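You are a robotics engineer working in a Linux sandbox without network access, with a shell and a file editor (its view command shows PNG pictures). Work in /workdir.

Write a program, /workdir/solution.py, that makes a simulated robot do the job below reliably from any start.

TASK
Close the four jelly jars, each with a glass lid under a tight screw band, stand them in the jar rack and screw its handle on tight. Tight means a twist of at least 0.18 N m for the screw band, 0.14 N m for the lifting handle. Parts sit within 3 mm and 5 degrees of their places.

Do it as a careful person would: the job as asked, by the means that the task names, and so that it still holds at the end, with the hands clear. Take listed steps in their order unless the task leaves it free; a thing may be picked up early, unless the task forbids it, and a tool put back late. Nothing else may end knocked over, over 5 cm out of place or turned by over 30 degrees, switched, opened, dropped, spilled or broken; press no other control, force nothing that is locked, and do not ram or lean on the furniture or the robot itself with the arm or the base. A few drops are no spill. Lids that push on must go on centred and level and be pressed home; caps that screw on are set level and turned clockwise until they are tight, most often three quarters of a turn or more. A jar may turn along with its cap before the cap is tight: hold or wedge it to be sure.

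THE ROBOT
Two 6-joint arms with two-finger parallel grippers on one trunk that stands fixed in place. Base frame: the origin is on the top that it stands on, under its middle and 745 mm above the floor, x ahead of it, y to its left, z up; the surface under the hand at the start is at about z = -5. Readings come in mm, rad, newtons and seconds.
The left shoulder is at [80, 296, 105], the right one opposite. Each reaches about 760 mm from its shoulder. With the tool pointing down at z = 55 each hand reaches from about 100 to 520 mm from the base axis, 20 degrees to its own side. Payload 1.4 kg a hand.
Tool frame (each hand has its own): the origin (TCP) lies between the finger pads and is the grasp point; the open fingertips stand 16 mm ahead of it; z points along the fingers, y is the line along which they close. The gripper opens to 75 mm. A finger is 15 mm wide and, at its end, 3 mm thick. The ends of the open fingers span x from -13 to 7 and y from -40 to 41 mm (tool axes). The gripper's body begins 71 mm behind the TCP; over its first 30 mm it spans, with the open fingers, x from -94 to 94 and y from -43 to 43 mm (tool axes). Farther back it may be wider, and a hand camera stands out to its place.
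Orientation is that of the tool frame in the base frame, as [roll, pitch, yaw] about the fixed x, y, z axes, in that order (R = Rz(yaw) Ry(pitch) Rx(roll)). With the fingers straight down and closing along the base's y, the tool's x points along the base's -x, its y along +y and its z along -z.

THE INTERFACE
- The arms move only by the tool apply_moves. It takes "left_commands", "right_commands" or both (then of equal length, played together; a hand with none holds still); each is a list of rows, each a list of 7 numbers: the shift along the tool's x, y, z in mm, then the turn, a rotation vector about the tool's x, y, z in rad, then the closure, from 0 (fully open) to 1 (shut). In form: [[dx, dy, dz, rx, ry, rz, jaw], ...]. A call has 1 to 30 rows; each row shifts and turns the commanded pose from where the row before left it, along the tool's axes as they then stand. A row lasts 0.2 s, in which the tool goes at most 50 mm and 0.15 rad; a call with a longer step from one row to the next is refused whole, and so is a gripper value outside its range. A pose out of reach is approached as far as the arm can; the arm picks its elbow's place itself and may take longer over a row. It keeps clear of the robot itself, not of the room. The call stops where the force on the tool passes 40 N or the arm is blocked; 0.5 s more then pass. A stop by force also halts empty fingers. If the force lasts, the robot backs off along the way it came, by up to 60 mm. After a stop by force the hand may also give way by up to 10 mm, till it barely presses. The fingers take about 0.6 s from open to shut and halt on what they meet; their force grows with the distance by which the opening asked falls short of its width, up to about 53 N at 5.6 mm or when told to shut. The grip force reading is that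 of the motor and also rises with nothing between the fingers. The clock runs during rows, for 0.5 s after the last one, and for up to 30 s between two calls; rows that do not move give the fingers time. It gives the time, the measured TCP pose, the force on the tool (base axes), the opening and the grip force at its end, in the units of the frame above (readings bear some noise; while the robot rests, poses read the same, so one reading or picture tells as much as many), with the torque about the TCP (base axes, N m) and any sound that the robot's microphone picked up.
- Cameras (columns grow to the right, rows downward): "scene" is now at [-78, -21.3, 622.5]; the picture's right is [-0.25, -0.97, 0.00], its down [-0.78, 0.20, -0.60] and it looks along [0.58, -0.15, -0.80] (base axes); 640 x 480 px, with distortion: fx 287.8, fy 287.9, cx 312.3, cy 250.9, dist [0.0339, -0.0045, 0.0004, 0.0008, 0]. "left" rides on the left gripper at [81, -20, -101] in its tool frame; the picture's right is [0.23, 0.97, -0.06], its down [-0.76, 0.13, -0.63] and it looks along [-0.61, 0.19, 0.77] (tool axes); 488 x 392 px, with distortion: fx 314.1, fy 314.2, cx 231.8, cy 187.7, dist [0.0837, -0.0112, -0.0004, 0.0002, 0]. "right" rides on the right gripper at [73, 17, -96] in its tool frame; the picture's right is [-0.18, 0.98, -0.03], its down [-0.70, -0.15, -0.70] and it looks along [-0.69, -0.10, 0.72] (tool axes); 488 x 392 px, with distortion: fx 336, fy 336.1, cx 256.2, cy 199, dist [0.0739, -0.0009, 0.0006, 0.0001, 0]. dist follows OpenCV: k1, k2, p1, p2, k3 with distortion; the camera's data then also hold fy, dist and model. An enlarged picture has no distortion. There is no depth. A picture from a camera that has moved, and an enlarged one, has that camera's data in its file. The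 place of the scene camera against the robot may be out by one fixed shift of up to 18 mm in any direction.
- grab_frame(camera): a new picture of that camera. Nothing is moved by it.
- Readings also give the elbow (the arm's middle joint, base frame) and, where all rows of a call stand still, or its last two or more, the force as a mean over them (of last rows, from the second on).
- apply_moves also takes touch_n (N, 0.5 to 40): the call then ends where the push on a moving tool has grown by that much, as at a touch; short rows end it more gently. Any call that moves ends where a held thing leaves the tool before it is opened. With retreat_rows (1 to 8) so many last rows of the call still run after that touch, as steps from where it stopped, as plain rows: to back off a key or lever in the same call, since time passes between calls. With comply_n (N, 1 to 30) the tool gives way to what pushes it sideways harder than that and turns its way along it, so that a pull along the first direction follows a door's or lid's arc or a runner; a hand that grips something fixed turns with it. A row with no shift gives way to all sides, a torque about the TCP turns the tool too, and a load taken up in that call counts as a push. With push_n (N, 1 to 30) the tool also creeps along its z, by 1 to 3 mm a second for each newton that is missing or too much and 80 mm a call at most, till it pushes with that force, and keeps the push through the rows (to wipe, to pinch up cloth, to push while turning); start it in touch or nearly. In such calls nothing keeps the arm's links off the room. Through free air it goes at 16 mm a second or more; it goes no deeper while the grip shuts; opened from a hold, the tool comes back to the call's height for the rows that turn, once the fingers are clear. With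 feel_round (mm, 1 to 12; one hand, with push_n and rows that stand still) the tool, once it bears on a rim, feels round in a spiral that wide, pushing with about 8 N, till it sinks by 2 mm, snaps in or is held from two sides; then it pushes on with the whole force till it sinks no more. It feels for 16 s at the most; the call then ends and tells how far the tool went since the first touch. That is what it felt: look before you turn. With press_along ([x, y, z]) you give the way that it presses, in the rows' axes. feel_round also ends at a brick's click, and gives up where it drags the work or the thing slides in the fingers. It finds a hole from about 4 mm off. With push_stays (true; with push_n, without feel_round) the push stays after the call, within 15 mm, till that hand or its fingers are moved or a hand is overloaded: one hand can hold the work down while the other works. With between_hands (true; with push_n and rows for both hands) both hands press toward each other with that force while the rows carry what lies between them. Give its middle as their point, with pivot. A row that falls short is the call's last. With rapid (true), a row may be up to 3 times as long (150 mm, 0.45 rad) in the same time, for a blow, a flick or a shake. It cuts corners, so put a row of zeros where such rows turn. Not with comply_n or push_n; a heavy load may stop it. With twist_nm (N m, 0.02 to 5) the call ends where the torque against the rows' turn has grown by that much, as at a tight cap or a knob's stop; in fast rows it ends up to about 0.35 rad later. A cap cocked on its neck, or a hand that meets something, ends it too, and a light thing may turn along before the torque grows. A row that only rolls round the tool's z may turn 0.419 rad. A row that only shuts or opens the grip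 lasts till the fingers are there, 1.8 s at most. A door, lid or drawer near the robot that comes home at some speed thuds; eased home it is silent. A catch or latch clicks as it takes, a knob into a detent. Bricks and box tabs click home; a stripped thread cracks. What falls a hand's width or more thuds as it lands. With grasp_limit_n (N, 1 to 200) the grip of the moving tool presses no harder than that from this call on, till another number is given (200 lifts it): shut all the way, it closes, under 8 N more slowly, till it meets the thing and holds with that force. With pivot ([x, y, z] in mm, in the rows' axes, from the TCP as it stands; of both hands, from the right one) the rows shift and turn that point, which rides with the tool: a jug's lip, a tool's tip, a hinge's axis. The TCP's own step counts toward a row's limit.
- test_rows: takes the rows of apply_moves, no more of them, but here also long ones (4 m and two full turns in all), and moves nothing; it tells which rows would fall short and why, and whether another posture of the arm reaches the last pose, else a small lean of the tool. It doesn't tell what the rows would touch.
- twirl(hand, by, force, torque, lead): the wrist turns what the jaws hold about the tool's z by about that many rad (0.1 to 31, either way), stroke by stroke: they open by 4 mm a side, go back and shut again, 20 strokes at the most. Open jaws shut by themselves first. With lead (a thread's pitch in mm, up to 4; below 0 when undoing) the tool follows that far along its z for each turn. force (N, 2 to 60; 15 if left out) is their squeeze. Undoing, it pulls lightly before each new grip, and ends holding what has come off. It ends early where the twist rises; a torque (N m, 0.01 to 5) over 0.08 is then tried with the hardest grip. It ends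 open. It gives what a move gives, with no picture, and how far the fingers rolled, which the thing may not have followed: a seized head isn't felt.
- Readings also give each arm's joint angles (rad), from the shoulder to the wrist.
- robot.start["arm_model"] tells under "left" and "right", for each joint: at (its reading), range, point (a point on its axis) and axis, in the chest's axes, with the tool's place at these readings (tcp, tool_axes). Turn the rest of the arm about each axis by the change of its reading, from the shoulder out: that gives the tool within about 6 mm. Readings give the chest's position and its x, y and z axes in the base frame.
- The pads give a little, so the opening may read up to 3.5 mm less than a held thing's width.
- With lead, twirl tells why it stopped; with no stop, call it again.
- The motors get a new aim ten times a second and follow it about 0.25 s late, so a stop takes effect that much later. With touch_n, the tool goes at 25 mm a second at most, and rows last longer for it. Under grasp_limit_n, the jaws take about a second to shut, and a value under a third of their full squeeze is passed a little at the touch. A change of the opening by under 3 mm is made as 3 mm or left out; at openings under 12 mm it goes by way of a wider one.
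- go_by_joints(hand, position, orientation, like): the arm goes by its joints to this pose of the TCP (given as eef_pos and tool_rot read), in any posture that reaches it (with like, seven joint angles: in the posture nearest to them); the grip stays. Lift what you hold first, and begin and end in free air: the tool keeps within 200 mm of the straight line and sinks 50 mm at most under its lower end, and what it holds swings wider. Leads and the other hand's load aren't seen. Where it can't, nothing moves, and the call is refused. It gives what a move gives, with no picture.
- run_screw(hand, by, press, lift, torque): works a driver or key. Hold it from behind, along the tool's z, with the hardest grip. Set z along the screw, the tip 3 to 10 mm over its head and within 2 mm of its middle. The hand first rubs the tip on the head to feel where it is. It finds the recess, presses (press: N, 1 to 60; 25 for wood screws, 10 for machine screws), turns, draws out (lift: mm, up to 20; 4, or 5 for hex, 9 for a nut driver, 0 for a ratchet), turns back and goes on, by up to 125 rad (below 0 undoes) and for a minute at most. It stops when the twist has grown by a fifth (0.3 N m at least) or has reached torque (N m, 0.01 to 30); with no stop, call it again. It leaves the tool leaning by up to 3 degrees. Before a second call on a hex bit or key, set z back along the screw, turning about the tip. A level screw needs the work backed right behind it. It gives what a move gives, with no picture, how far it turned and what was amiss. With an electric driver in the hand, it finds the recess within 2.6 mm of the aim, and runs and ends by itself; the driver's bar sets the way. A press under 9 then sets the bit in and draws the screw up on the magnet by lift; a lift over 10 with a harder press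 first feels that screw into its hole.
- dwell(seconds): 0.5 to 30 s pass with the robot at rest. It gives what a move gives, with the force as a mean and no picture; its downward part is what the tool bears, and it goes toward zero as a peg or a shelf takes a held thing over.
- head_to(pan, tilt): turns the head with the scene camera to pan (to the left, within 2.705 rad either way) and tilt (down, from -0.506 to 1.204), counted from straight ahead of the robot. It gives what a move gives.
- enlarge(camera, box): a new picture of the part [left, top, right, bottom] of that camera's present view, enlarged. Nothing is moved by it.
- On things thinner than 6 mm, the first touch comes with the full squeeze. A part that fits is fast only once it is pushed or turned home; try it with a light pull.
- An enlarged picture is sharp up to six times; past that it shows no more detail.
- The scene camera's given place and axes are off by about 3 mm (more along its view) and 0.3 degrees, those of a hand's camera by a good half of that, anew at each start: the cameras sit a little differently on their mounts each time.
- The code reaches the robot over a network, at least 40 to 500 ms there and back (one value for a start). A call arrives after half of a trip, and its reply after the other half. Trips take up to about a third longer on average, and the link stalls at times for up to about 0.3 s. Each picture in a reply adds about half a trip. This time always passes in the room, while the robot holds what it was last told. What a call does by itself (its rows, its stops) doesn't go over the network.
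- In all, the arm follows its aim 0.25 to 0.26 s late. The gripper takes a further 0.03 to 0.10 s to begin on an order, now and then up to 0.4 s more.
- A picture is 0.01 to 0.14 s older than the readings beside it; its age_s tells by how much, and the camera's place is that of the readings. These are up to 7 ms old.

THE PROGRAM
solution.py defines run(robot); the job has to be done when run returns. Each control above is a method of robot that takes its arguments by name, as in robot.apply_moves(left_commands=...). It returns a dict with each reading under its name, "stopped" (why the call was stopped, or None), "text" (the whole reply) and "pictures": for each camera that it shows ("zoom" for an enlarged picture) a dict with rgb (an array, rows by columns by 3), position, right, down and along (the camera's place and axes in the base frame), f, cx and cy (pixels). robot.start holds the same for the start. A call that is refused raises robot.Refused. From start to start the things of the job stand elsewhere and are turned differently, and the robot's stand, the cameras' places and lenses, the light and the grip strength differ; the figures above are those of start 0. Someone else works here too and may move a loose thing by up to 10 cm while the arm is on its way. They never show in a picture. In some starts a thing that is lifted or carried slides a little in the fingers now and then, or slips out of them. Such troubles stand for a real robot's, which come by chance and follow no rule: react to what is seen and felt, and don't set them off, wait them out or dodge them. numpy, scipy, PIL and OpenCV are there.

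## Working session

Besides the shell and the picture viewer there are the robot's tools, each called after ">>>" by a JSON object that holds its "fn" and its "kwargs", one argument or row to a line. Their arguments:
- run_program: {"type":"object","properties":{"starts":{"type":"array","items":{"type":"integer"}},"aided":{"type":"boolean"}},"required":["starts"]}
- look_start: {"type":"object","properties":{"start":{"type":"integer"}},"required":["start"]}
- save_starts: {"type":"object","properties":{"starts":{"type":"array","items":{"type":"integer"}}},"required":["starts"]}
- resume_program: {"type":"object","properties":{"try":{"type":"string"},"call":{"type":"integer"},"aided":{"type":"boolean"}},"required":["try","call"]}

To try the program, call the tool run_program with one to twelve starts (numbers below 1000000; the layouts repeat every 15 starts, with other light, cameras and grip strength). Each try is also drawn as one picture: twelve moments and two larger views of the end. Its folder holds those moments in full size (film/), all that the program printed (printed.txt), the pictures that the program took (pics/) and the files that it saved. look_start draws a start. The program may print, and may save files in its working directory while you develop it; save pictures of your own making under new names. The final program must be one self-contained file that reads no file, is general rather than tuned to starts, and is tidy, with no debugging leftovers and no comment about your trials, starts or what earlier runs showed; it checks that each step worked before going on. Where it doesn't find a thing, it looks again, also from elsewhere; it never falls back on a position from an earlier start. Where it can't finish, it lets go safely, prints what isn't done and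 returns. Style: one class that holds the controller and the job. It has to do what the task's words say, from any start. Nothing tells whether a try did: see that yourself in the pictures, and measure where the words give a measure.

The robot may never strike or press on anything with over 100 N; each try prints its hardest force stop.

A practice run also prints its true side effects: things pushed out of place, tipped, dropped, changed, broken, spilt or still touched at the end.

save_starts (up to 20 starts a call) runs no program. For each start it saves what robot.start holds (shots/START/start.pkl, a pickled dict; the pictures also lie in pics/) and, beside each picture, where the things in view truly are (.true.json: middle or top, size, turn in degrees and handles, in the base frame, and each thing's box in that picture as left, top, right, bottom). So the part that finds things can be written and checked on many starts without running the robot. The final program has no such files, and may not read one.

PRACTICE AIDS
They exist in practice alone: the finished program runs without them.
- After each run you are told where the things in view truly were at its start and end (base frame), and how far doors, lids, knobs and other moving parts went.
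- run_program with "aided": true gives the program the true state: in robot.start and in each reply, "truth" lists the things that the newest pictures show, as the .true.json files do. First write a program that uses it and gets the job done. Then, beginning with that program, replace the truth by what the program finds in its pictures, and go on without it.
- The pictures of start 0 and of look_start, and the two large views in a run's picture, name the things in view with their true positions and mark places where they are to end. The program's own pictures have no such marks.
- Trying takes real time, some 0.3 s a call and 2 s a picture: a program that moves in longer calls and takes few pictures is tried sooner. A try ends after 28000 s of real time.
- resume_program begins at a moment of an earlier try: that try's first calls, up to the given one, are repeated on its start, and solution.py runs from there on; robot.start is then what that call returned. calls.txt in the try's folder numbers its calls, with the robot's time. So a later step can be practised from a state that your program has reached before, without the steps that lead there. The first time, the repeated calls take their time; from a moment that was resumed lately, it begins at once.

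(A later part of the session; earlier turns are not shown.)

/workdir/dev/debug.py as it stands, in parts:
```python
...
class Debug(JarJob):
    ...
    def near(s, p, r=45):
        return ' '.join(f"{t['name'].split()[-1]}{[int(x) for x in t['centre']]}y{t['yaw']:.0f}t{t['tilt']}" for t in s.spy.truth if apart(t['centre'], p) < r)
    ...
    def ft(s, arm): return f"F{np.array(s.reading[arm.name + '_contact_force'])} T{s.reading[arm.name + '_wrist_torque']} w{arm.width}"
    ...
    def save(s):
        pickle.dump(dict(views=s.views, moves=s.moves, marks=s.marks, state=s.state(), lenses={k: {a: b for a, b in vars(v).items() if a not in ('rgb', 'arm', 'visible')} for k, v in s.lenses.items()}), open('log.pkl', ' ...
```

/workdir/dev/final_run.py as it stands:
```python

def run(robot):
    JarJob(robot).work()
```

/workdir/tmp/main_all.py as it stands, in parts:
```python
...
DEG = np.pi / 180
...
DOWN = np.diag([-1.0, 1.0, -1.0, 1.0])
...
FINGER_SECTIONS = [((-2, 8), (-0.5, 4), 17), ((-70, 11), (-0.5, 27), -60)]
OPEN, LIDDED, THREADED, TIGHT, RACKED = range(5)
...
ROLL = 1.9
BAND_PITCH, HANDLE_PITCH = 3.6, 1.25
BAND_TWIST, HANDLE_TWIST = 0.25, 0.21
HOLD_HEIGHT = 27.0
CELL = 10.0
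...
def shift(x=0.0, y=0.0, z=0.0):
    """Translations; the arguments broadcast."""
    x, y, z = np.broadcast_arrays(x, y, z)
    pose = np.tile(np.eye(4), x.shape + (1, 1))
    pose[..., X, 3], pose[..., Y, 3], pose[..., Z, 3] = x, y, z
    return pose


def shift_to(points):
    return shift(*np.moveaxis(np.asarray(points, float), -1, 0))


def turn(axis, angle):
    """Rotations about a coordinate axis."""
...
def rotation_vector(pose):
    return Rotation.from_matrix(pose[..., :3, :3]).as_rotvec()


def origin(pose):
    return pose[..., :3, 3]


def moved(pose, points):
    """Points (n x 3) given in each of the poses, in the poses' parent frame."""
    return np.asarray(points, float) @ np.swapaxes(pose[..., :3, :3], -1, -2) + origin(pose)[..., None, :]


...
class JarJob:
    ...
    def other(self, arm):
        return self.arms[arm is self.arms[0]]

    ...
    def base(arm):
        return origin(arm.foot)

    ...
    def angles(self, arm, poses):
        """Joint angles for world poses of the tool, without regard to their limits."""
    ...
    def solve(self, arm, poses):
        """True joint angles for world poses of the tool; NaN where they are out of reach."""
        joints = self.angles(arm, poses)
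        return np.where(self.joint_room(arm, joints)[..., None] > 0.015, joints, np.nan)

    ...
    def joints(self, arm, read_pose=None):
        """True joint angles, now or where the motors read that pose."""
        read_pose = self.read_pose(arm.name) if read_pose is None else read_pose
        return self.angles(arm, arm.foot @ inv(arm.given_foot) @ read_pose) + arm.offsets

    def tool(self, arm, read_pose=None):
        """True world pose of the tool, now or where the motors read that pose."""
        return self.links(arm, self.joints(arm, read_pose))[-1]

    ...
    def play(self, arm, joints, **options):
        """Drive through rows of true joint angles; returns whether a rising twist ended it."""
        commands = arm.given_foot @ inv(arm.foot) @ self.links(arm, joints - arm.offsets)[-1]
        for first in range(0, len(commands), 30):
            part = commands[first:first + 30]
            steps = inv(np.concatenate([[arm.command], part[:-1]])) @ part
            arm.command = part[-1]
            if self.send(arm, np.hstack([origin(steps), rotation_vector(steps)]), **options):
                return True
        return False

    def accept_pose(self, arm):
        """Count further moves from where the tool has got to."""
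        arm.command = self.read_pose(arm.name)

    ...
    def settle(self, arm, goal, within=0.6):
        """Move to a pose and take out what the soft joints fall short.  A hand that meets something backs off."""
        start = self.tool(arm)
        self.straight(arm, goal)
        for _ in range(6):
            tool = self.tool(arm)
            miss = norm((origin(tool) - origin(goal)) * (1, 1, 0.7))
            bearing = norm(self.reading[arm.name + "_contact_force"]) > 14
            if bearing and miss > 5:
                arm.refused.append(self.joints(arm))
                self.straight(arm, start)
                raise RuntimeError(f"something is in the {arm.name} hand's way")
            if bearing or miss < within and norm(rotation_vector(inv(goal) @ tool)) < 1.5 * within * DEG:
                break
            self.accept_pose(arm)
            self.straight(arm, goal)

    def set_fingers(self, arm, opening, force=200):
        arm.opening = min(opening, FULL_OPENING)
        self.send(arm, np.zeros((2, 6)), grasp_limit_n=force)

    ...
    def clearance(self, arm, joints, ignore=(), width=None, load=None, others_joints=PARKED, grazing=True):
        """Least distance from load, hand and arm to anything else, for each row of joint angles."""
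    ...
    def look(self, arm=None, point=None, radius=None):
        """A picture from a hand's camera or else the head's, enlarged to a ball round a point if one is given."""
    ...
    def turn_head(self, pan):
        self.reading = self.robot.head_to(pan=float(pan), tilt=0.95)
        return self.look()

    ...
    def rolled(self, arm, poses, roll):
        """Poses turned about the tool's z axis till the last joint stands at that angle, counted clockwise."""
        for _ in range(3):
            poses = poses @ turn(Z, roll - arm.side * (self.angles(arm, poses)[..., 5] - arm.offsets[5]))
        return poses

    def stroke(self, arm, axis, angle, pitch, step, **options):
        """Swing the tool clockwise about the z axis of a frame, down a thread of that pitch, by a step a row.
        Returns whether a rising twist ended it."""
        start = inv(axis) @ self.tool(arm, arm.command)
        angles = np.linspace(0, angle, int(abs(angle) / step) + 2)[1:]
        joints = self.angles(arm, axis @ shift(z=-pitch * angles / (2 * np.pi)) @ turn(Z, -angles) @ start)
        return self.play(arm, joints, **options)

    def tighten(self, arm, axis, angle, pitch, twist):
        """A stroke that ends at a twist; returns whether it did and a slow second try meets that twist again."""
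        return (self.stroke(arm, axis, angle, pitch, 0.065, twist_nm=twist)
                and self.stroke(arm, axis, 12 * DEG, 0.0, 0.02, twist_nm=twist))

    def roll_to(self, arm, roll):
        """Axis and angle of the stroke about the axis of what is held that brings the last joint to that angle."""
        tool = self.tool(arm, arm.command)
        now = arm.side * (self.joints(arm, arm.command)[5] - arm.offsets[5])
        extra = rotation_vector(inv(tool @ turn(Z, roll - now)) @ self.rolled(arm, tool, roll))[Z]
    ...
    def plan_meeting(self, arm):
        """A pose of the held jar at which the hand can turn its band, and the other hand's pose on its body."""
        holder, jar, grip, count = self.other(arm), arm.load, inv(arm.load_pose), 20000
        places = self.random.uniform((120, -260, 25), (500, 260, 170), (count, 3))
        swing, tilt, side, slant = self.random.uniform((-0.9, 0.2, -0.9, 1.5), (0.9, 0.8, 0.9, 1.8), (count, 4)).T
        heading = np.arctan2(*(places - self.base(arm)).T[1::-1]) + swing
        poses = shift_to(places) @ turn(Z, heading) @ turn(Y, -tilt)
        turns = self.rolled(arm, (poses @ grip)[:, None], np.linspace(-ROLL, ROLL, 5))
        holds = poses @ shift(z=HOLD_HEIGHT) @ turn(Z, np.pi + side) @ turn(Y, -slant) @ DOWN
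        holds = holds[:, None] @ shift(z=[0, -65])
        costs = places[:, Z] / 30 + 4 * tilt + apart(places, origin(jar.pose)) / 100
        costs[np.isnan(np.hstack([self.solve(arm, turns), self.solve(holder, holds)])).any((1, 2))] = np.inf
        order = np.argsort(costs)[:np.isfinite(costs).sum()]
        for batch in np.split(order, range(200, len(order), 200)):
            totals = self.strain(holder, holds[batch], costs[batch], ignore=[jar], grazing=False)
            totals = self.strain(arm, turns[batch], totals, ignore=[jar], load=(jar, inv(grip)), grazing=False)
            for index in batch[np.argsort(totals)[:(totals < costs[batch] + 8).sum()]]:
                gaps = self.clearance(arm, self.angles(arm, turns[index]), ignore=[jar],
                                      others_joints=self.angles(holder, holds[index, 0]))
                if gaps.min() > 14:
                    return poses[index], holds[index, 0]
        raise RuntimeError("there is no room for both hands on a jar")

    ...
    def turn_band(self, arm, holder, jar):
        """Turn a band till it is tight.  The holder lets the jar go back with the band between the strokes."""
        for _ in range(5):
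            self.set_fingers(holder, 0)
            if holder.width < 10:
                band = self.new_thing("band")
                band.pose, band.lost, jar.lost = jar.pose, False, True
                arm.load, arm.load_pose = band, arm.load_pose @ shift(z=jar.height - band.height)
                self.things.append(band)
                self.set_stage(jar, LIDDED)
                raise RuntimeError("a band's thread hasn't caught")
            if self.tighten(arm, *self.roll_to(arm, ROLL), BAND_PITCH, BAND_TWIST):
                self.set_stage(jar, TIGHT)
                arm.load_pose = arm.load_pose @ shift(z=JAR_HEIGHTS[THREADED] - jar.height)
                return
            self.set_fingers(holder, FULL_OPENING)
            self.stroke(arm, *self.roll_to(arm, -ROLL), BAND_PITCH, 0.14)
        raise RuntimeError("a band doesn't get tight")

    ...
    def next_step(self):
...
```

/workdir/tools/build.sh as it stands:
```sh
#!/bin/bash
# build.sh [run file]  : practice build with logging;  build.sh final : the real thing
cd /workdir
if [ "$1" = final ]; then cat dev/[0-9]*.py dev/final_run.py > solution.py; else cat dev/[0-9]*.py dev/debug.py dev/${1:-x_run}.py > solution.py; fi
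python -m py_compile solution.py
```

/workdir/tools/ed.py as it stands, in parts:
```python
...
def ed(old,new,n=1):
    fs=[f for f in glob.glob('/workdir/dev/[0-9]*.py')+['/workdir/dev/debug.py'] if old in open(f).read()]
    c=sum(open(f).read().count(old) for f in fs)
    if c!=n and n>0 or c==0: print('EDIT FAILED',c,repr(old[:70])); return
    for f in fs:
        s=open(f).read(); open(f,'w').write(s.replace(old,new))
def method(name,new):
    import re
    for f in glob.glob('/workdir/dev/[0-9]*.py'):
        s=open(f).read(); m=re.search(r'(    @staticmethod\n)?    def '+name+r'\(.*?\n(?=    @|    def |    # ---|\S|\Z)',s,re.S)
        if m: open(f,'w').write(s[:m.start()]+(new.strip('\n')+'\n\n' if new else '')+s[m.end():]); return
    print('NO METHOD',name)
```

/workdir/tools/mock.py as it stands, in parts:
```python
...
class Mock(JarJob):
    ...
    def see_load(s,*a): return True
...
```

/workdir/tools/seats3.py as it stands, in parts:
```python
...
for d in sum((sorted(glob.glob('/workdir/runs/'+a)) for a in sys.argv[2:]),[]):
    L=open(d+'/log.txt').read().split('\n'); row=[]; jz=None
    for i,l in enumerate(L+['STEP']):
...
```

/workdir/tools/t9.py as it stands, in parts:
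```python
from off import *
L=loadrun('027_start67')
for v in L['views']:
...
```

```bash
cd /workdir/runs && for r in 027_start*; do grep -H ' stroke .* True' $r/log.txt | sed -E 's/\/log.txt//; s/027_start//; s/  */ /g' | cut -c1-130; done; grep -h 'torque grew' 027_start57/log.txt 027_start55/log.txt | cut -c1-400
```

```text
49:[194 348] stroke 235 118 True [182.3 37.6 110.5] F[ 1.6 -2.4 -0.7] T[0.03, -0.06, -0.03] w50.3 Tax -0.04
49:[195 349] stroke 12 1 True [183.1 37.3 110.9] F[ 1.1 0.6 -1.5] T[-0.03, 0.13, 0.01] w50.3 Tax 0.06
49:[336 597] stroke 235 90 True [272.4 -75.2 150.8] F[-0.6 0.6 -1.2] T[0.02, 0.04, 0.0] w50.1 Tax -0.01
49:[337 598] stroke 12 0 True [271.8 -74.6 150.2] F[ 0.9 1.6 -0.3] T[0.14, 0.04, -0.04] w50.1 Tax -0.05
55:[154 271] stroke 242 65 True [233.3 251.2 139.8] F[ 3.1 -0.7 0.5] T[0.1, 0.14, 0.0] w50.3 Tax 0.04
55:[155 272] stroke 12 1 True [234. 250.9 140.2] F[ 0.4 -0.2 -1.2] T[-0.13, -0.08, 0.09] w50.3 Tax 0.07
55:[521 745] stroke 234 141 True [349.6 212. 162.3] F[-1.8 1.4 -1.9] T[-0.11, 0.04, -0.04] w50.3 Tax -0.02
55:[522 746] stroke 12 1 True [349.9 211.4 161.8] F[ 1.4 0.8 -0.5] T[-0.08, 0.07, 0.0] w50.3 Tax 0.02
56:[190 340] stroke 241 102 True [130.1 -59. 122.1] F[-0.1 1.8 -0.2] T[0.04, 0.02, 0.08] w50.2 Tax 0.06
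56:[191 342] stroke 12 1 True [130. -59. 122.] F[-0.7 -0.9 -2.2] T[0.0, 0.06, 0.04] w50.2 Tax 0.01
57:[272 440] stroke 241 105 True [285.3 253.9 141.2] F[-2.5 -0.7 -4. ] T[-0.12, -0.16, 0.01] w50.7 Tax -0.02
57:[273 442] stroke 12 1 True [286.1 253.8 140.9] F[-0.3 0.4 -0.4] T[-0.3, -0.04, 0.05] w50.7 Tax 0.10
58:[174 370] stroke 244 107 True [ 163.2 -102. 108.2] F[-0.7 1.4 -1. ] T[0.02, -0.04, -0.03] w50.3 Tax 0.00
58:[175 372] stroke 12 0 True [ 163.5 -101.4 107.1] F[-2.6 0.6 -2.9] T[-0.05, -0.13, -0.02] w50.3 Tax 0.04
59:[158 339] stroke 241 74 True [265. 235.6 170.7] F[ 0.5 -0.1 0.6] T[-0.06, -0.08, -0.08] w50.2 Tax -0.08
59:[159 341] stroke 12 0 True [264.9 234.7 170.7] F[-0.6 -0.1 -1. ] T[-0.14, -0.03, 0.04] w50.2 Tax 0.07
59:[265 568] stroke 242 119 True [ 189.5 -131.4 143.4] F[-0.3 -0.8 -1.3] T[0.1, 0.07, -0.04] w50.0 Tax -0.05
59:[266 570] stroke 12 0 True [ 189.4 -131.2 142.8] F[0.7 0.4 0.3] T[0.09, 0.01, 0.05] w50.0 Tax 0.05
59:[378 811] stroke 236 89 True [ 329.4 -211.9 167.2] F[1.3 1.6 0.3] T[0.02, 0.04, 0.0] w50.6 Tax -0.01
59:[379 812] stroke 12 0 True [ 328.8 -211.9 166.1] F[ 2. 1.8 -0.7] T[0.07, 0.07, -0.01] w50.6 Tax -0.04
59:[748 1444] stroke 239 85 True [263.6 258.1 179.5] F[1.8 0.4 0. ] T[-0.09, 0.04, -0.09] w50.2 Tax -0.05
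59:[749 1446] stroke 12 0 True [264.1 257.7 179.1] F[-0.5 0.2 0. ] T[-0.14, -0.07, 0.06] w50.2 Tax 0.05
59:[1093 2130] stroke 90 14 True [275.8 80.5 158.3] F[-0.7 0.4 0. ] T[0.03, -0.14, -0.13] w59.2 Tax -0.13
59:[1094 2132] stroke 12 1 True [276. 80.7 158.3] F[ 0.4 1.1 -0.4] T[0.03, -0.01, -0.16] w59.2 Tax -0.16
62:[238 493] stroke 243 63 True [223.4 190.1 150.3] F[ 0.4 0. -0.6] T[-0.19, -0.1, -0.02] w50.2 Tax -0.06
62:[239 495] stroke 12 1 True [223.7 189.6 150.1] F[ 0.4 0.1 -1.6] T[-0.08, 0.05, 0.04] w50.2 Tax 0.05
62:[326 691] stroke 245 79 True [261.1 285.1 140.2] F[ 0. 0. -0.3] T[-0.03, -0.09, -0.07] w50.2 Tax -0.08
62:[327 693] stroke 12 0 True [261.5 284.9 140.2] F[ 0. 0.3 -1.1] T[-0.13, -0.09, 0.03] w50.2 Tax 0.04
62:[477 984] stroke 246 68 True [173.9 132.6 163.8] F[-0.7 0.9 -1.4] T[-0.08, -0.09, -0.11] w50.2 Tax -0.13
62:[478 986] stroke 12 1 True [173.4 132.1 163.9] F[1. 0.2 0.3] T[-0.14, 0.05, 0.06] w50.2 Tax 0.09
62:[571 1194] stroke 240 90 True [280.1 242.3 128. ] F[ 2.5 1.1 -0.7] T[-0.04, 0.03, -0.09] w51.0 Tax -0.06
62:[572 1196] stroke 12 0 True [280.3 241.4 127.4] F[-1.7 0.3 -2. ] T[-0.08, 0.01, -0.02] w51.0 Tax 0.01
62:[938 1948] stroke 90 25 True [345.3 282.5 161.2] F[-2.4 0.6 0. ] T[-0.09, -0.08, -0.09] w59.1 Tax -0.09
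62:[939 1950] stroke 12 1 True [345.2 282.6 161.2] F[ 0.4 1. -0.4] T[-0.02, -0.14, -0.12] w59.1 Tax -0.12
69:[742 947] stroke 243 130 True [ 159.9 -118.5 116.1] F[-1.5 1.2 -2.1] T[-0.01, 0.02, -0.07] w51.0 Tax -0.07
69:[743 948] stroke 12 0 True [ 160.3 -118.8 115.5] F[-0.2 2. -1.3] T[0.0, -0.1, 0.06] w51.0 Tax 0.10
69:[1120 1443] stroke 234 108 True [297.2 58.9 133.8] F[ 0. 0.5 -1. ] T[-0.12, 0.02, -0.12] w50.1 Tax -0.10
69:[1121 1444] stroke 12 0 True [297. 57.9 133.5] F[-0.7 -0.6 -1.5] T[-0.07, 0.02, 0.06] w50.1 Tax 0.07
69:[1651 2084] stroke 238 142 True [ 277.9 -275.3 169.3] F[-1.5 2. -2.4] T[0.03, 0.02, -0.06] w50.1 Tax -0.07
69:[1652 2085] stroke 12 1 True [ 276.5 -275.8 168.6] F[-0.8 0. -2.5] T[0.01, -0.05, 0.04] w50.1 Tax 0.05
[272 440] !! ['stopped in row 30 (left hand): the torque grew by the amount asked; the commanded pose is now the measured one']
[273 442] !! ['stopped in row 4 (left hand): the torque grew by the amount asked; the commanded pose is now the measured one']
[154 271] !! ['stopped in row 20 (left hand): the torque grew by the amount asked; the commanded pose is now the measured one']
[155 272] !! ['stopped in row 3 (left hand): the torque grew by the amount asked; the commanded pose is now the measured one']
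[521 745] !! ['stopped in row 10 (left hand): the torque grew by the amount asked; the commanded pose is now the measured one']
[522 746] !! ['stopped in row 4 (left hand): the torque grew by the amount asked; the commanded pose is now the measured one']
```

```bash
cd /workdir && cat > dev/x_exp.py <<'EOF'
def run(robot):
    j=Debug(robot,('/workdir/runs/027_start57/log.pkl',266)); arm,h=j.arms
    for a in j.arms: j.accept_pose(a)
    h.opening=0; h.width=55
    def show(tag):
        j.look(arm); print(tag,origin(j.tool(arm)),round(j.joints(arm)[5]/DEG),j.ft(arm),j.near(origin(j.tool(arm)),60))
    try:
        axis=j.tool(arm)@arm.load_pose; p=origin(axis@shift(z=65))
        j.turn_head(0.5); j.look(None,p,70); j.look(h); show('start')
        j.set_fingers(arm,56); show('open')
        print(j.stroke(arm,axis,20*DEG,0,.03,twist_nm=.25)); show('turned open')
        j.stroke(arm,axis,-60*DEG,0,.1); j.set_fingers(arm,0,40); show('back, shut')
        print(j.stroke(arm,axis,30*DEG,BAND_PITCH,.03,twist_nm=.25)); show('turned shut')
        j.stroke(arm,axis,-30*DEG,BAND_PITCH,.06); show('undone')
        print(j.stroke(arm,axis,60*DEG,BAND_PITCH,.06,twist_nm=.25)); show('again')
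    except Exception as e: print(traceback.format_exc())
    finally: j.save()
EOF
tools/build.sh x_exp; sed -n 270,278p runs/027_start57/calls.txt | cut -c1-150
```

```text
270 432.3 s apply_moves
271 433.7 s apply_moves
272 440.4 s apply_moves
273 441.7 s apply_moves
274 443.3 s apply_moves
275 445.1 s apply_moves
276 449.8 s apply_moves
277 455.0 s apply_moves
278 455.1 s enlarge
```

>>> {"fn": "resume_program", "kwargs": {
  "try": "027_start57",
  "call": 273,
  "aided": true
}}

```text
start 57: the program ran to its end; ended at 464 s after 18 calls; force stops 0; side effects: jr band2 is still touched; jr jar3 is still touched; picture: runs/030_start57/film.png
truly, at the start (base frame, mm): jar rack middle [385.0, 250.0, 56.0], turned -104.0 degrees; quince jelly jar middle [140.0, 425.0, 31.0], turned 40.0 degrees; glass lid middle [398.0, 83.0, -2.0], turned -91.0 degrees; quince jelly jar middle [467.0, 599.0, 31.0], turned 115.0 degrees; glass lid middle [195.0, 93.0, -2.0], turned -153.0 degrees; quince jelly jar middle [226.0, 493.0, 31.0], turned 91.0 degrees; glass lid middle [147.0, 234.0, -2.0], turned 34.0 degrees; quince jelly jar middle [535.0, 483.0, 31.0], turned 63.0 degrees; glass lid middle [294.0, -222.0, -2.0], turned 56.0 degrees; screw band middle [364.0, -51.0, 1.0], turned -98.0 degrees; screw band middle [161.0, -34.0, 1.0], turned 173.0 degrees; screw band middle [325.0, 71.0, 1.0], turned 144.0 degrees; screw band middle [391.0, 16.0, 1.0], turned -87.0 degrees; lifting handle middle [512.0, 405.0, 1.0], turned -21.0 degrees; copper preserving pan middle [599.0, -252.0, 43.0], turned -101.0 degrees; leaflet middle [697.0, 270.0, 123.0], turned -88.0 degrees
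truly, at the end (base frame, mm): jar rack middle [385.0, 250.0, 56.0], turned -104.0 degrees; quince jelly jar middle [174.0, 613.0, 31.0], turned -20.0 degrees; glass lid middle [398.0, 83.0, -2.0], turned -91.0 degrees; quince jelly jar middle [467.0, 599.0, 31.0], turned 115.0 degrees; glass lid middle [291.0, 258.0, 125.0], turned 89.0 degrees; quince jelly jar middle [226.0, 493.0, 31.0], turned 91.0 degrees; glass lid middle [147.0, 234.0, -2.0], turned 34.0 degrees; quince jelly jar middle [300.0, 243.0, 86.0], turned -120.0 degrees; glass lid middle [294.0, -222.0, -2.0], turned 56.0 degrees; screw band middle [364.0, -51.0, 1.0], turned -98.0 degrees; screw band middle [352.0, 456.0, 1.0], turned 160.0 degrees; screw band middle [291.0, 257.0, 128.0], turned 2.0 degrees; screw band middle [391.0, 16.0, 1.0], turned -87.0 degrees; lifting handle middle [512.0, 405.0, 1.0], turned -21.0 degrees; leaflet middle [697.0, 270.0, 123.0], turned -88.0 degrees
start [286.  253.9 141.2] 14 F[ 0.   0.3 -1.4] T[-0.27, -0.03, 0.12] w50.7 lid[289, 258, 129]y95t22 jar[300, 245, 90]y-118t22 band[290, 258, 132]y59t22
open [285.7 255.2 140.4] 14 F[-0.4  1.3 -0.4] T[0.04, 0.05, 0.01] w55.9 lid[290, 258, 126]y94t23 jar[300, 244, 87]y-119t23 band[290, 258, 129]y59t23
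False
turned open [285.8 252.1 141. ] -2 F[-1.9  0.4 -0.9] T[-0.02, 0.0, 0.04] w55.9 lid[290, 258, 125]y94t23 jar[300, 243, 87]y-119t23 band[290, 258, 128]y59t23
back, shut [284.7 253.2 140.7] 47 F[-2.7  0.3 -0.1] T[-0.13, -0.15, 0.02] w50.7 lid[290, 258, 125]y94t23 jar[300, 243, 87]y-119t23 band[290, 257, 128]y58t23
False
turned shut [284.6 253.4 140.8] 22 F[ 0.9 -0.1  0.2] T[0.06, 0.08, 0.07] w50.7 lid[290, 258, 126]y90t22 jar[300, 244, 87]y-119t22 band[290, 258, 128]y31t22
undone [284.3 253.5 142.1] 47 F[ 1.4  0.5 -1.2] T[-0.08, -0.1, -0.01] w50.4 lid[289, 257, 127]y93t22 jar[300, 244, 88]y-119t22 band[290, 257, 130]y57t22
False
again [284.8 253.1 139.4] -3 F[-2.1  0.1  0.2] T[0.07, -0.09, 0.12] w50.4 lid[291, 258, 125]y89t22 jar[300, 243, 86]y-120t22 band[291, 257, 128]y2t22
```

```bash
cd /workdir && ls runs/030_start57/pics | head -30; cat tools/mont.py | head -20
```

```text
315_scene.json
315_scene.png
316_zoom.json
316_zoom.png
317_right.json
317_right.png
318_left.json
318_left.png
320_left.json
320_left.png
322_left.json
322_left.png
325_left.json
325_left.png
327_left.json
327_left.png
329_left.json
329_left.png
331_left.json
331_left.png
import sys,cv2,numpy as np
def mont(files,out,cols=2,w=640):
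    ims=[]
    for f in files:
        im=cv2.imread(f) if isinstance(f,str) else f
        im=cv2.resize(im,(w,int(im.shape[0]*w/im.shape[1])),interpolation=cv2.INTER_AREA if w<im.shape[1] else cv2.INTER_CUBIC)
        if isinstance(f,str): cv2.putText(im,f.split('/')[-1][:-4],(3,12),0,0.45,(0,255,255),1)
        ims.append(im)
    h=max(i.shape[0] for i in ims)
    rows=(len(ims)+cols-1)//cols
    M=np.zeros((rows*h,cols*w,3),np.uint8)
    for k,i in enumerate(ims):
        M[k//cols*h:k//cols*h+i.shape[0],k%cols*w:k%cols*w+w]=i
    cv2.imwrite(out,M)
if __name__=='__main__':
    mont(sys.argv[4:],sys.argv[1],int(sys.argv[2]),int(sys.argv[3]))
```

```bash
cd /workdir && python tools/mont.py tmp/m.png 3 520 runs/030_start57/pics/316_zoom.png runs/030_start57/pics/317_right.png runs/030_start57/pics/318_left.png
```

```text
(no output)
```

View /workdir/tmp/m.png

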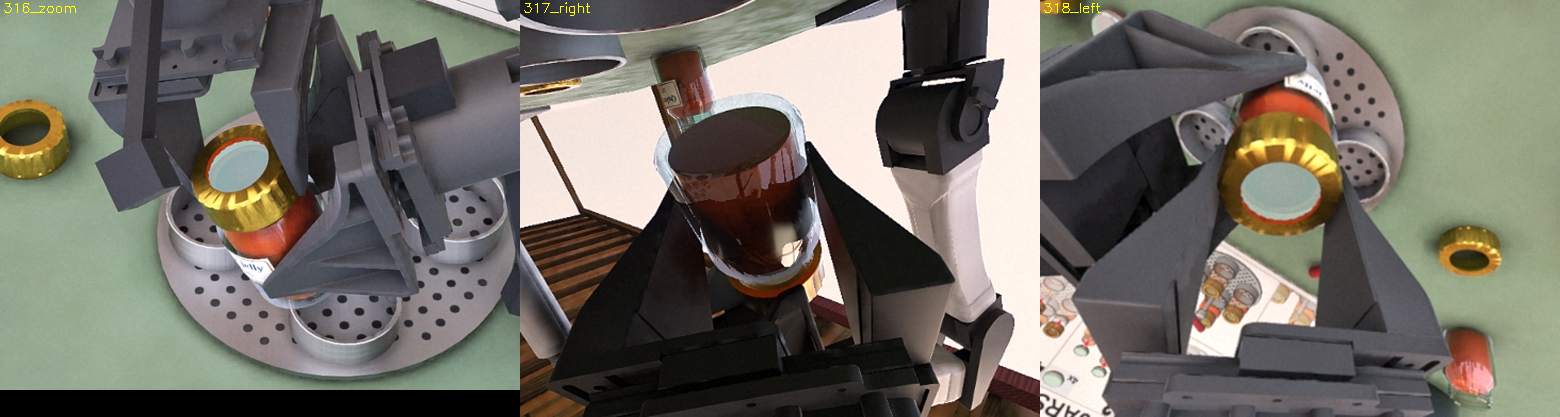

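```bash
cd /workdir && cat > dev/x_exp.py <<'EOF'
def run(robot):
    j=Debug(robot,('/workdir/runs/027_start57/log.pkl',266)); arm,h=j.arms
    for a in j.arms: j.accept_pose(a)
    h.opening=0; h.width=55
    def show(tag):
        j.look(arm); print(tag,origin(j.tool(arm)),round(j.joints(arm)[5]/DEG),j.ft(arm),j.near(origin(j.tool(arm)),60))
    try:
        axis=j.tool(arm)@arm.load_pose; p=origin(axis@shift(z=65))
        print(j.stroke(arm,axis,12*DEG,0,.02,twist_nm=.25)); show('third try')
        j.stroke(arm,axis,-25*DEG,BAND_PITCH,.1); show('undone')
        r=j.stroke(arm,axis,45*DEG,BAND_PITCH,.04,twist_nm=.25); show(f'again {r}')
        if r:
            j.set_fingers(h,75); show('holder open'); j.set_fingers(h,0)
            r=j.stroke(arm,axis,20*DEG,BAND_PITCH,.04,twist_nm=.25); show(f'regripped {r}')
    except Exception as e: print(traceback.format_exc())
    finally: j.save()
EOF
tools/build.sh x_exp
```

```text
(no output)
```

>>> {"fn": "resume_program", "kwargs": {
  "try": "027_start57",
  "call": 273,
  "aided": true
}}

```text
start 57: the program ran to its end; ended at 453 s after 11 calls; force stops 0; side effects: jr band2 is still touched; jr jar3 is still touched; picture: runs/031_start57/film.png
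truly, at the start (base frame, mm): jar rack middle [385.0, 250.0, 56.0], turned -104.0 degrees; quince jelly jar middle [140.0, 425.0, 31.0], turned 40.0 degrees; glass lid middle [398.0, 83.0, -2.0], turned -91.0 degrees; quince jelly jar middle [467.0, 599.0, 31.0], turned 115.0 degrees; glass lid middle [195.0, 93.0, -2.0], turned -153.0 degrees; quince jelly jar middle [226.0, 493.0, 31.0], turned 91.0 degrees; glass lid middle [147.0, 234.0, -2.0], turned 34.0 degrees; quince jelly jar middle [535.0, 483.0, 31.0], turned 63.0 degrees; glass lid middle [294.0, -222.0, -2.0], turned 56.0 degrees; screw band middle [364.0, -51.0, 1.0], turned -98.0 degrees; screw band middle [161.0, -34.0, 1.0], turned 173.0 degrees; screw band middle [325.0, 71.0, 1.0], turned 144.0 degrees; screw band middle [391.0, 16.0, 1.0], turned -87.0 degrees; lifting handle middle [512.0, 405.0, 1.0], turned -21.0 degrees; copper preserving pan middle [599.0, -252.0, 43.0], turned -101.0 degrees; leaflet middle [697.0, 270.0, 123.0], turned -88.0 degrees
truly, at the end (base frame, mm): jar rack middle [385.0, 250.0, 56.0], turned -104.0 degrees; quince jelly jar middle [174.0, 613.0, 31.0], turned -20.0 degrees; glass lid middle [398.0, 83.0, -2.0], turned -91.0 degrees; quince jelly jar middle [467.0, 599.0, 31.0], turned 115.0 degrees; glass lid middle [291.0, 259.0, 128.0], turned 95.0 degrees; quince jelly jar middle [226.0, 493.0, 31.0], turned 91.0 degrees; glass lid middle [147.0, 234.0, -2.0], turned 34.0 degrees; quince jelly jar middle [301.0, 246.0, 89.0], turned -119.0 degrees; screw band middle [364.0, -51.0, 1.0], turned -98.0 degrees; screw band middle [352.0, 456.0, 1.0], turned 160.0 degrees; screw band middle [291.0, 259.0, 131.0], turned 60.0 degrees; screw band middle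 [391.0, 16.0, 1.0], turned -87.0 degrees; lifting handle middle [512.0, 405.0, 1.0], turned -21.0 degrees; leaflet middle [697.0, 270.0, 123.0], turned -88.0 degrees
True
third try [286.7 252.9 140.9] 14 F[ 0.2  0.3 -0.8] T[-0.2, -0.01, 0.02] w50.7 lid[290, 258, 129]y95t22 jar[301, 244, 90]y-118t22 band[290, 257, 132]y59t22
undone [287.  253.3 140.4] 34 F[-2.2  0.3 -2.5] T[-0.18, -0.2, -0.09] w50.7 lid[290, 257, 128]y96t21 jar[300, 243, 89]y-119t21 band[290, 257, 132]y83t21
again True [287.3 253.  140.5] 16 F[-2.2  0.  -1.7] T[-0.09, -0.17, -0.01] w50.7 lid[291, 258, 129]y95t21 jar[301, 244, 90]y-118t21 band[291, 257, 132]y62t21
holder open [286.6 254.2 140.3] 16 F[-1.2  0.3 -3. ] T[-0.06, 0.0, -0.01] w50.7 lid[290, 259, 128]y95t21 jar[300, 246, 89]y-119t21 band[290, 258, 131]y62t21
regripped True [287.1 254.4 139.5] 14 F[ 0.1  0.7 -0.5] T[-0.18, -0.06, 0.0] w50.7 lid[291, 259, 128]y95t21 jar[301, 246, 89]y-119t21 band[291, 259, 131]y60t21
```

```bash
cd /workdir && cat > dev/x_exp.py <<'EOF'
def run(robot):
    j=Debug(robot,('/workdir/runs/027_start57/log.pkl',266)); arm,h=j.arms
    for a in j.arms: j.accept_pose(a)
    h.opening=0; h.width=55
    def show(tag):
        j.look(arm); print(tag,origin(j.tool(arm)),round(j.joints(arm)[5]/DEG),j.ft(arm),j.near(origin(j.tool(arm)),60))
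    try:
        axis=j.tool(arm)@arm.load_pose; p=origin(axis@shift(z=65))
        j.set_fingers(h,75); j.stroke(arm,axis,-60*DEG,BAND_PITCH,.1); j.set_fingers(h,0); show('back together')
        r=j.stroke(arm,axis,100*DEG,BAND_PITCH,.05,twist_nm=.25); show(f'again {r}')
        print(inv(axis)@j.tool(h)); print(inv(axis)@j.tool(arm))
    except Exception as e: print(traceback.format_exc())
    finally: j.save()
EOF
tools/build.sh x_exp
```

```text
(no output)
```

>>> {"fn": "resume_program", "kwargs": {
  "try": "027_start57",
  "call": 273,
  "aided": true
}}

```text
start 57: the program ran to its end; ended at 455 s after 6 calls; force stops 0; side effects: jr band2 is still touched; jr jar3 is still touched; picture: runs/032_start57/film.png
truly, at the start (base frame, mm): jar rack middle [385.0, 250.0, 56.0], turned -104.0 degrees; quince jelly jar middle [140.0, 425.0, 31.0], turned 40.0 degrees; glass lid middle [398.0, 83.0, -2.0], turned -91.0 degrees; quince jelly jar middle [467.0, 599.0, 31.0], turned 115.0 degrees; glass lid middle [195.0, 93.0, -2.0], turned -153.0 degrees; quince jelly jar middle [226.0, 493.0, 31.0], turned 91.0 degrees; glass lid middle [147.0, 234.0, -2.0], turned 34.0 degrees; quince jelly jar middle [535.0, 483.0, 31.0], turned 63.0 degrees; glass lid middle [294.0, -222.0, -2.0], turned 56.0 degrees; screw band middle [364.0, -51.0, 1.0], turned -98.0 degrees; screw band middle [161.0, -34.0, 1.0], turned 173.0 degrees; screw band middle [325.0, 71.0, 1.0], turned 144.0 degrees; screw band middle [391.0, 16.0, 1.0], turned -87.0 degrees; lifting handle middle [512.0, 405.0, 1.0], turned -21.0 degrees; copper preserving pan middle [599.0, -252.0, 43.0], turned -101.0 degrees; leaflet middle [697.0, 270.0, 123.0], turned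 -88.0 degrees
truly, at the end (base frame, mm): jar rack middle [385.0, 250.0, 56.0], turned -104.0 degrees; quince jelly jar middle [174.0, 613.0, 31.0], turned -20.0 degrees; glass lid middle [398.0, 83.0, -2.0], turned -91.0 degrees; quince jelly jar middle [467.0, 599.0, 31.0], turned 115.0 degrees; glass lid middle [288.0, 263.0, 127.0], turned 157.0 degrees; quince jelly jar middle [226.0, 493.0, 31.0], turned 91.0 degrees; glass lid middle [147.0, 234.0, -2.0], turned 34.0 degrees; quince jelly jar middle [298.0, 251.0, 87.0], turned -58.0 degrees; screw band middle [364.0, -51.0, 1.0], turned -98.0 degrees; screw band middle [352.0, 456.0, 1.0], turned 160.0 degrees; screw band middle [289.0, 263.0, 129.0], turned 59.0 degrees; screw band middle [391.0, 16.0, 1.0], turned -87.0 degrees; lifting handle middle [512.0, 405.0, 1.0], turned -21.0 degrees; leaflet middle [697.0, 270.0, 123.0], turned -88.0 degrees
back together [284.5 257.2 138. ] 65 F[ 1.1  0.5 -2.8] T[0.09, 0.02, 0.01] w50.7 lid[287, 260, 126]y157t18 jar[297, 249, 86]y-58t18 band[288, 260, 129]y120t18
again True [284.9 258.7 138. ] 13 F[-2.3  0.5 -1.9] T[-0.21, -0.14, -0.02] w50.7 lid[288, 263, 127]y157t20 jar[298, 251, 87]y-58t20 band[289, 263, 129]y59t20
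[[ 0.  -1.  -0.3  2. ]
 [ 0.  -0.3  1.   1.3]
 [-1.  -0.   0.  30.4]
 [ 0.   0.   0.   1. ]]
[[-1.   0.  -0.   0.1]
 [ 0.   1.   0.   5.8]
 [ 0.   0.  -1.  87.2]
 [ 0.   0.   0.   1. ]]
```

```bash
cd /workdir && cat tools/ed.py tools/mock.py tools/mockall.sh
```

```text
import glob
def ed(old,new,n=1):
    fs=[f for f in glob.glob('/workdir/dev/[0-9]*.py')+['/workdir/dev/debug.py'] if old in open(f).read()]
    c=sum(open(f).read().count(old) for f in fs)
    if c!=n and n>0 or c==0: print('EDIT FAILED',c,repr(old[:70])); return
    for f in fs:
        s=open(f).read(); open(f,'w').write(s.replace(old,new))
def method(name,new):
    import re
    for f in glob.glob('/workdir/dev/[0-9]*.py'):
        s=open(f).read(); m=re.search(r'(    @staticmethod\n)?    def '+name+r'\(.*?\n(?=    @|    def |    # ---|\S|\Z)',s,re.S)
        if m: open(f,'w').write(s[:m.start()]+(new.strip('\n')+'\n\n' if new else '')+s[m.end():]); return
    print('NO METHOD',name)
"""kinematic dry run of the whole job over the saved layouts (no physics, no pictures)"""
from fence import *
LAY=pickle.load(open('/workdir/tmp/layouts.pkl','rb'))
RUN={0:30,1:31,2:32,3:33,4:34,5:35,6:51,14:44,7:37,8:38,9:39,10:40,11:41,12:42,13:43}
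class Mock(JarJob):
    def __init__(s,k):
        st=pickle.load(open(f'/workdir/shots/{k}/start.pkl','rb')); super().__init__(SimpleNamespace(start=st,Refused=KeyError)); s.rows=0; s.calls=0; s.log=[]; s.hi=[]
        o=setup(f'01[456]_start{RUN[k]}')[1]; [setattr(s,a,getattr(o,a)) for a in ('rack','clutter','on_table','searchable')]
        s.things=[]
        for x in LAY[k]:
            if kindof(x) in COUNTS:
                t=s.new_thing(kindof(x)); P=turn(Z,(x['yaw']+90)*DEG)@RESTS[t.kind][0]; t.pose=shift(*(x['centre']-origin(P@shift(z=t.height/2)))[:2])@P; t.lost=False; s.things.append(t)
        r=np.random.default_rng(k+100*int(os.environ.get('SEED',0))); s.random=r
        for t in s.known(): s.clutter=s.clutter[apart(s.clutter,s.middle(t))>75]
        for a in s.arms: a.calibrated=True; a.offsets=r.normal(0,1,6)*np.array([.4,.4,.4,2.5,1.5,3])*DEG; a.command=s.links(a,PARKED-a.offsets)[-1]
    def read_pose(s,name): return [a for a in s.arms if a.name==name][0].command if hasattr(s,'arms') else super().read_pose(name)
    def send(s,arm,steps,**k):
        steps=np.array(steps); assert norm(steps[:,:3],axis=1).max()<=50 and norm(steps[:,3:],axis=1).max()<=.15,'long row'
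        s.rows+=len(steps); s.calls+=1
        return 'twist_nm' in k and s.random.random()<.5
    def set_fingers(s,arm,opening,force=200): arm.opening=opening; arm.width=opening or 55; s.calls+=1; s.rows+=5
    def grasp(s,arm,thing,*a,**k): arm.opening=0; arm.width=WIDTHS[thing.kind][0] if thing.kind!='handle' or not s.upright(thing) else 16
    def measure(s,arm,thing,guess,reach=12): return guess,1
    def see_load(s,*a): return True
    def see_rack(s,v,g,close=0): return g
    def take_stock(s,v): return True
    def turn_head(s,p): pass
    def look(s,arm=None,*a): return s.place_camera(s.lenses[arm.name if arm else 'scene'],arm)
    def fit(s,view,edges,guess,*a): return guess,1
    def seat(s,arm,goal,jar=None): s.goal=goal; super().seat(arm,goal,jar)
    def set_down(s,arm,goal): s.goal=goal; super().set_down(arm,goal)
    def press(s,arm,*a,**k): s.straight(arm,s.goal@inv(arm.load_pose)); return s.goal
    def follow(s,arm,legs,speed):
        if arm.load and arm.load.kind=='jar': P=s.links(arm,np.concatenate(legs))[-1]@arm.load_pose; s.hi.append((P[:,Z,3].max(),np.arccos(min(P[:,Z,Z].min(),1))/DEG*(arm.load.stage<THREADED)))
        super().follow(arm,legs,speed)
    def plan_carry(s,*a,**k):
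        p=super().plan_carry(*a,**k)
        if p: s.log.append(f"{p.arm.name[0].upper()}{p.thing.kind[0]}{'' if 'rim' in k else '>'}{np.arccos(-p.grip[Z,Z])/DEG:.0f}:{p.cost:.0f}")
        return p
    def plan_meeting(s,arm):
        m,h=super().plan_meeting(arm); s.log.append(f'M{origin(m).astype(int)}{np.arccos(m[Z,Z])/DEG:.0f}'); return m,h
    def plan_stroke(s,h):
        a,g,w=super().plan_stroke(h); s.log.append(f'{a.name[0]}S{w/DEG:.0f}/{np.arccos(-g[Z,Z])/DEG:.0f}'); return a,g,w
if __name__=='__main__':
  import traceback
  for k in eval(sys.argv[1]):
    j=Mock(k); t=time.time()
    try:
        for i in range(55):
            if not j.undone(): break
            j.next_step()
    except RuntimeError as e: j.log.append(f"ERR {e} {[f.name for f in traceback.extract_tb(e.__traceback__)][1:]}")
    print(k,*j.log,f'| sim {j.rows*.2+j.calls*.9:.0f}s cpu {time.time()-t:.0f}s jar z/tilt',np.max(j.hi+[(0,0)],0).round(),flush=True)
cd /workdir/tools; export OMP_NUM_THREADS=1 OPENBLAS_NUM_THREADS=1; (python mock.py 'range(0,7)' > ../tmp/o1 2>&1 &  python mock.py "range(7,${1:-14})" > ../tmp/o2 2>&1; wait); tail -qn 20 ../tmp/o1 ../tmp/o2
```

```bash
cd /workdir && cat > tmp/hh.py <<'EOF'
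import sys; sys.path.insert(0,'/workdir/tools')
from off import *
from scipy.optimize import nnls
def parts(w):
    P=[np.array([(x, s*(w/2+y), z) for xs,ys,z in FINGER_SECTIONS for x in xs for y in ys]) for s in(-1,1)]
    P+=[np.array(list(itertools.product((-70,11),(s*w/2,s*(w/2+27)),(-71,-60)))) for s in(-1,1)]
    return P+[np.array(list(itertools.product((-94,10),(-43,43),(-101,-71))))]
def dist(A,B):
    D=(A[:,None]-B).reshape(-1,3).T; M=np.vstack([D,1e4*np.ones(D.shape[1])]); x,_=nnls(M,np.array([0,0,0,1e4])); return norm(D@x)
def gaps(hh,ahead,slant,top):
    H=shift(z=hh)@turn(Y,-slant)@DOWN@shift(z=-ahead); out=[]
    for a in np.arange(0,360,6):
        S=shift(z=top)@turn(Z,a*DEG)@DOWN
        out.append(min((dist(moved(H,p),moved(S,q)),i,k,a) for i,p in enumerate(parts(55)) for k,q in enumerate(parts(50.5))))
    return min(out)
for args in [(30.4,0,1.57,87.2),(27,0,1.5,89),(27,0,1.8,89),(21,0,1.57,93),(21,5,1.57,93),(21,5,1.5,93),(21,5,1.57,87),(21,5,1.8,93)]: print(args,gaps(*args))
EOF
python tmp/hh.py
```

```text
(30.4, 0, 1.57, 87.2) (np.float64(2.594006416504828), 4, 0, np.int64(222))
(27, 0, 1.5, 89) (np.float64(2.4699665375500976e-13), 4, 0, np.int64(228))
(27, 0, 1.8, 89) (np.float64(17.557152708631765), 0, 1, np.int64(114))
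(21, 0, 1.57, 93) (np.float64(12.479431954128165), 4, 0, np.int64(222))
(21, 5, 1.57, 93) (np.float64(16.274955942179968), 4, 0, np.int64(222))
(21, 5, 1.5, 93) (np.float64(7.832403602074497), 4, 0, np.int64(222))
(21, 5, 1.57, 87) (np.float64(12.372830846899012), 4, 0, np.int64(222))
(21, 5, 1.8, 93) (np.float64(28.873653361527), 1, 0, np.int64(252))
```

```bash
cd /workdir && python - <<'EOF'
import sys; sys.path.insert(0,'tools')
from ed import *
ed('HOLD_HEIGHT = 27.0','HOLD_HEIGHT = 22.0')
ed('(-0.9, 0.2, -0.9, 1.5), (0.9, 0.8, 0.9, 1.8)','(-0.9, 0.2, -0.9, 1.68), (0.9, 0.8, 0.9, 1.85)')
method('tighten','''
    def tighten(self, arm, axis, angle, pitch, twist):
        """A stroke that ends at a twist, with a slow second try.  Returns whether both met that twist at once;
        a stop later in the stroke may be a hand that meets something, so a fresh grip has to confirm it."""
        start = self.tool(arm)
        return (self.stroke(arm, axis, angle, pitch, 0.065, twist_nm=twist)
                and self.stroke(arm, axis, 12 * DEG, 0.0, 0.02, twist_nm=twist)
                and norm(rotation_vector(inv(start) @ self.tool(arm))) < 12 * DEG)
''')
ed('''        for _ in range(5):
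            self.set_fingers(holder, 0)''','''        for _ in range(6):
            self.set_fingers(holder, 0)''')
ed('BAND_PITCH, HANDLE_PITCH = 3.6, 1.25','BAND_PITCH, HANDLE_PITCH = 4.0, 1.25')
EOF
python - <<'EOF'
s=open('/workdir/tools/mock.py').read()
s=s.replace("return 'twist_nm' in k and s.random.random()<.5","return False")
s=s.replace("    def see_load(s,*a)","    def tighten(s,*a): return s.random.random()<.6 or super().tighten(*a)\n    def see_load(s,*a)")
open('/workdir/tools/mock.py','w').write(s)
EOF
tools/build.sh x_run; cd tools; time bash mockall.sh 15
```

```text
0 Rl10:0 Rb0:3 ERR there is no room for both hands on a jar ['next_step', 'close_jar', 'put_band', 'tighten_band', 'plan_meeting', 'plan_meeting'] | sim 50s cpu 8s jar z/tilt [17.  0.]
1 Rl0:0 Rb0:1 ERR there is no room for both hands on a jar ['next_step', 'close_jar', 'put_band', 'tighten_band', 'plan_meeting', 'plan_meeting'] | sim 55s cpu 8s jar z/tilt [17.  0.]
2 Lj>35:11 Rl0:1 Lb0:3 ERR there is no room for both hands on a jar ['next_step', 'close_jar', 'put_band', 'tighten_band', 'plan_meeting', 'plan_meeting'] | sim 84s cpu 8s jar z/tilt [59.  0.]
3 Rj>20:7 Lj>0:8 Rl0:0 Rb0:1 ERR there is no room for both hands on a jar ['next_step', 'close_jar', 'put_band', 'tighten_band', 'plan_meeting', 'plan_meeting'] | sim 114s cpu 15s jar z/tilt [168.   0.]
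4 Rl5:0 Rb0:1 ERR there is no room for both hands on a jar ['next_step', 'close_jar', 'put_band', 'tighten_band', 'plan_meeting', 'plan_meeting'] | sim 61s cpu 7s jar z/tilt [17.  0.]
5 Rl0:0 Rb0:1 ERR there is no room for both hands on a jar ['next_step', 'close_jar', 'put_band', 'tighten_band', 'plan_meeting', 'plan_meeting'] | sim 56s cpu 10s jar z/tilt [17.  0.]
6 Ll0:0 Lb0:1 ERR there is no room for both hands on a jar ['next_step', 'close_jar', 'put_band', 'tighten_band', 'plan_meeting', 'plan_meeting'] | sim 65s cpu 12s jar z/tilt [17.  0.]
7 Ll5:0 Lb0:4 ERR there is no room for both hands on a jar ['next_step', 'close_jar', 'put_band', 'tighten_band', 'plan_meeting', 'plan_meeting'] | sim 61s cpu 9s jar z/tilt [17.  0.]
8 Ll0:0 Lb0:1 ERR there is no room for both hands on a jar ['next_step', 'close_jar', 'put_band', 'tighten_band', 'plan_meeting', 'plan_meeting'] | sim 49s cpu 9s jar z/tilt [17.  0.]
9 Rl5:0 Rb0:1 ERR there is no room for both hands on a jar ['next_step', 'close_jar', 'put_band', 'tighten_band', 'plan_meeting', 'plan_meeting'] | sim 62s cpu 9s jar z/tilt [17.  0.]
10 Ll0:0 Lb0:1 ERR there is no room for both hands on a jar ['next_step', 'close_jar', 'put_band', 'tighten_band', 'plan_meeting', 'plan_meeting'] | sim 60s cpu 11s jar z/tilt [17.  0.]
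11 Rl5:0 Rb0:1 ERR there is no room for both hands on a jar ['next_step', 'close_jar', 'put_band', 'tighten_band', 'plan_meeting', 'plan_meeting'] | sim 60s cpu 8s jar z/tilt [17.  0.]
12 Lj>5:4 Lj>40:10 Ll0:0 Lb0:1 ERR there is no room for both hands on a jar ['next_step', 'close_jar', 'put_band', 'tighten_band', 'plan_meeting', 'plan_meeting'] | sim 99s cpu 13s jar z/tilt [118.   1.]
13 Rl0:0 Rb0:1 ERR there is no room for both hands on a jar ['next_step', 'close_jar', 'put_band', 'tighten_band', 'plan_meeting', 'plan_meeting'] | sim 67s cpu 11s jar z/tilt [17.  0.]
14 Ll10:0 Lb>25:7 Lb0:5 ERR there is no room for both hands on a jar ['next_step', 'close_jar', 'put_band', 'tighten_band', 'plan_meeting', 'plan_meeting'] | sim 74s cpu 13s jar z/tilt [17.  0.]
real	1m26.208s
user	2m17.297s
sys	0m16.346s
```

```bash
cd /workdir && cat > tmp/meet.py <<'EOF'
import sys; sys.path.insert(0,'/workdir/tools')
from mock import *
class M(Mock):
    def plan_meeting(self,arm):
        holder, jar, grip, count = self.other(arm), arm.load, inv(arm.load_pose), 200000
        print(grip.round(2))
        places = self.random.uniform((120, -260, 25), (500, 260, 250), (count, 3))
        swing, tilt, side, slant = self.random.uniform((-0.9, 0.2, -0.9, 1.5), (0.9, 1.1, 0.9, 1.9), (count, 4)).T
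        heading = np.arctan2(*(places - self.base(arm)).T[1::-1]) + swing
        poses = shift_to(places) @ turn(Z, heading) @ turn(Y, -tilt)
        turns = self.rolled(arm, (poses @ grip)[:, None], np.linspace(-ROLL, ROLL, 5))
        holds = poses @ shift(z=HOLD_HEIGHT) @ turn(Z, np.pi + side) @ turn(Y, -slant) @ DOWN
        holds = holds[:, None] @ shift(z=[0, -65])
        a=np.isfinite(self.solve(arm, turns)).all((1,2)); b=np.isfinite(self.solve(holder, holds)).all((1,2)); ok=np.flatnonzero(a&b)[:1500]
        print(a.mean(),b.mean(),(a&b).mean())
        g1=self.clearance(holder,self.angles(holder,holds[ok]),ignore=[jar],grazing=False).min(-1)
        g2=self.clearance(arm,self.angles(arm,turns[ok]),ignore=[jar],grazing=False).min(-1)
        ok=ok[(g1>15)&(g2>15)]; print(len(ok))
        g3=np.array([self.clearance(arm, self.angles(arm, turns[i]), ignore=[jar], load=(None,None), others_joints=self.angles(holder, holds[i, 0])).min() for i in ok[:300]])
        for lo in (1.5,1.6,1.7,1.8):
            m=(slant[ok]>lo)&(slant[ok]<lo+.1); print(lo,m.sum(),np.percentile(tilt[ok][m],[0,10,50]).round(2).tolist(),np.percentile(places[ok][m,2],[0,10,50]),np.percentile(g3[m[:300]],[10,50,90]))
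        raise SystemExit
j=M(4)
for i in range(5): j.next_step()
EOF
python tmp/meet.py
```

```text
[[ 0.26  0.97  0.   -0.  ]
 [ 0.97 -0.26  0.   -0.  ]
 [ 0.    0.   -1.   96.  ]
 [ 0.    0.    0.    1.  ]]
0.56005 0.261515 0.1567
635
1.5 185 [0.21, 0.53, 0.83] [ 47.35  98.17 144.97] [15.3  18.81 23.36]
1.6 173 [0.32, 0.51, 0.79] [ 61.51 100.39 150.02] [24.72 28.21 30.71]
1.7 132 [0.28, 0.53, 0.79] [ 61.79  99.21 166.47] [30.08 32.75 34.09]
1.8 145 [0.36, 0.57, 0.82] [ 47.44 105.07 160.98] [35.12 36.91 38.5 ]
```

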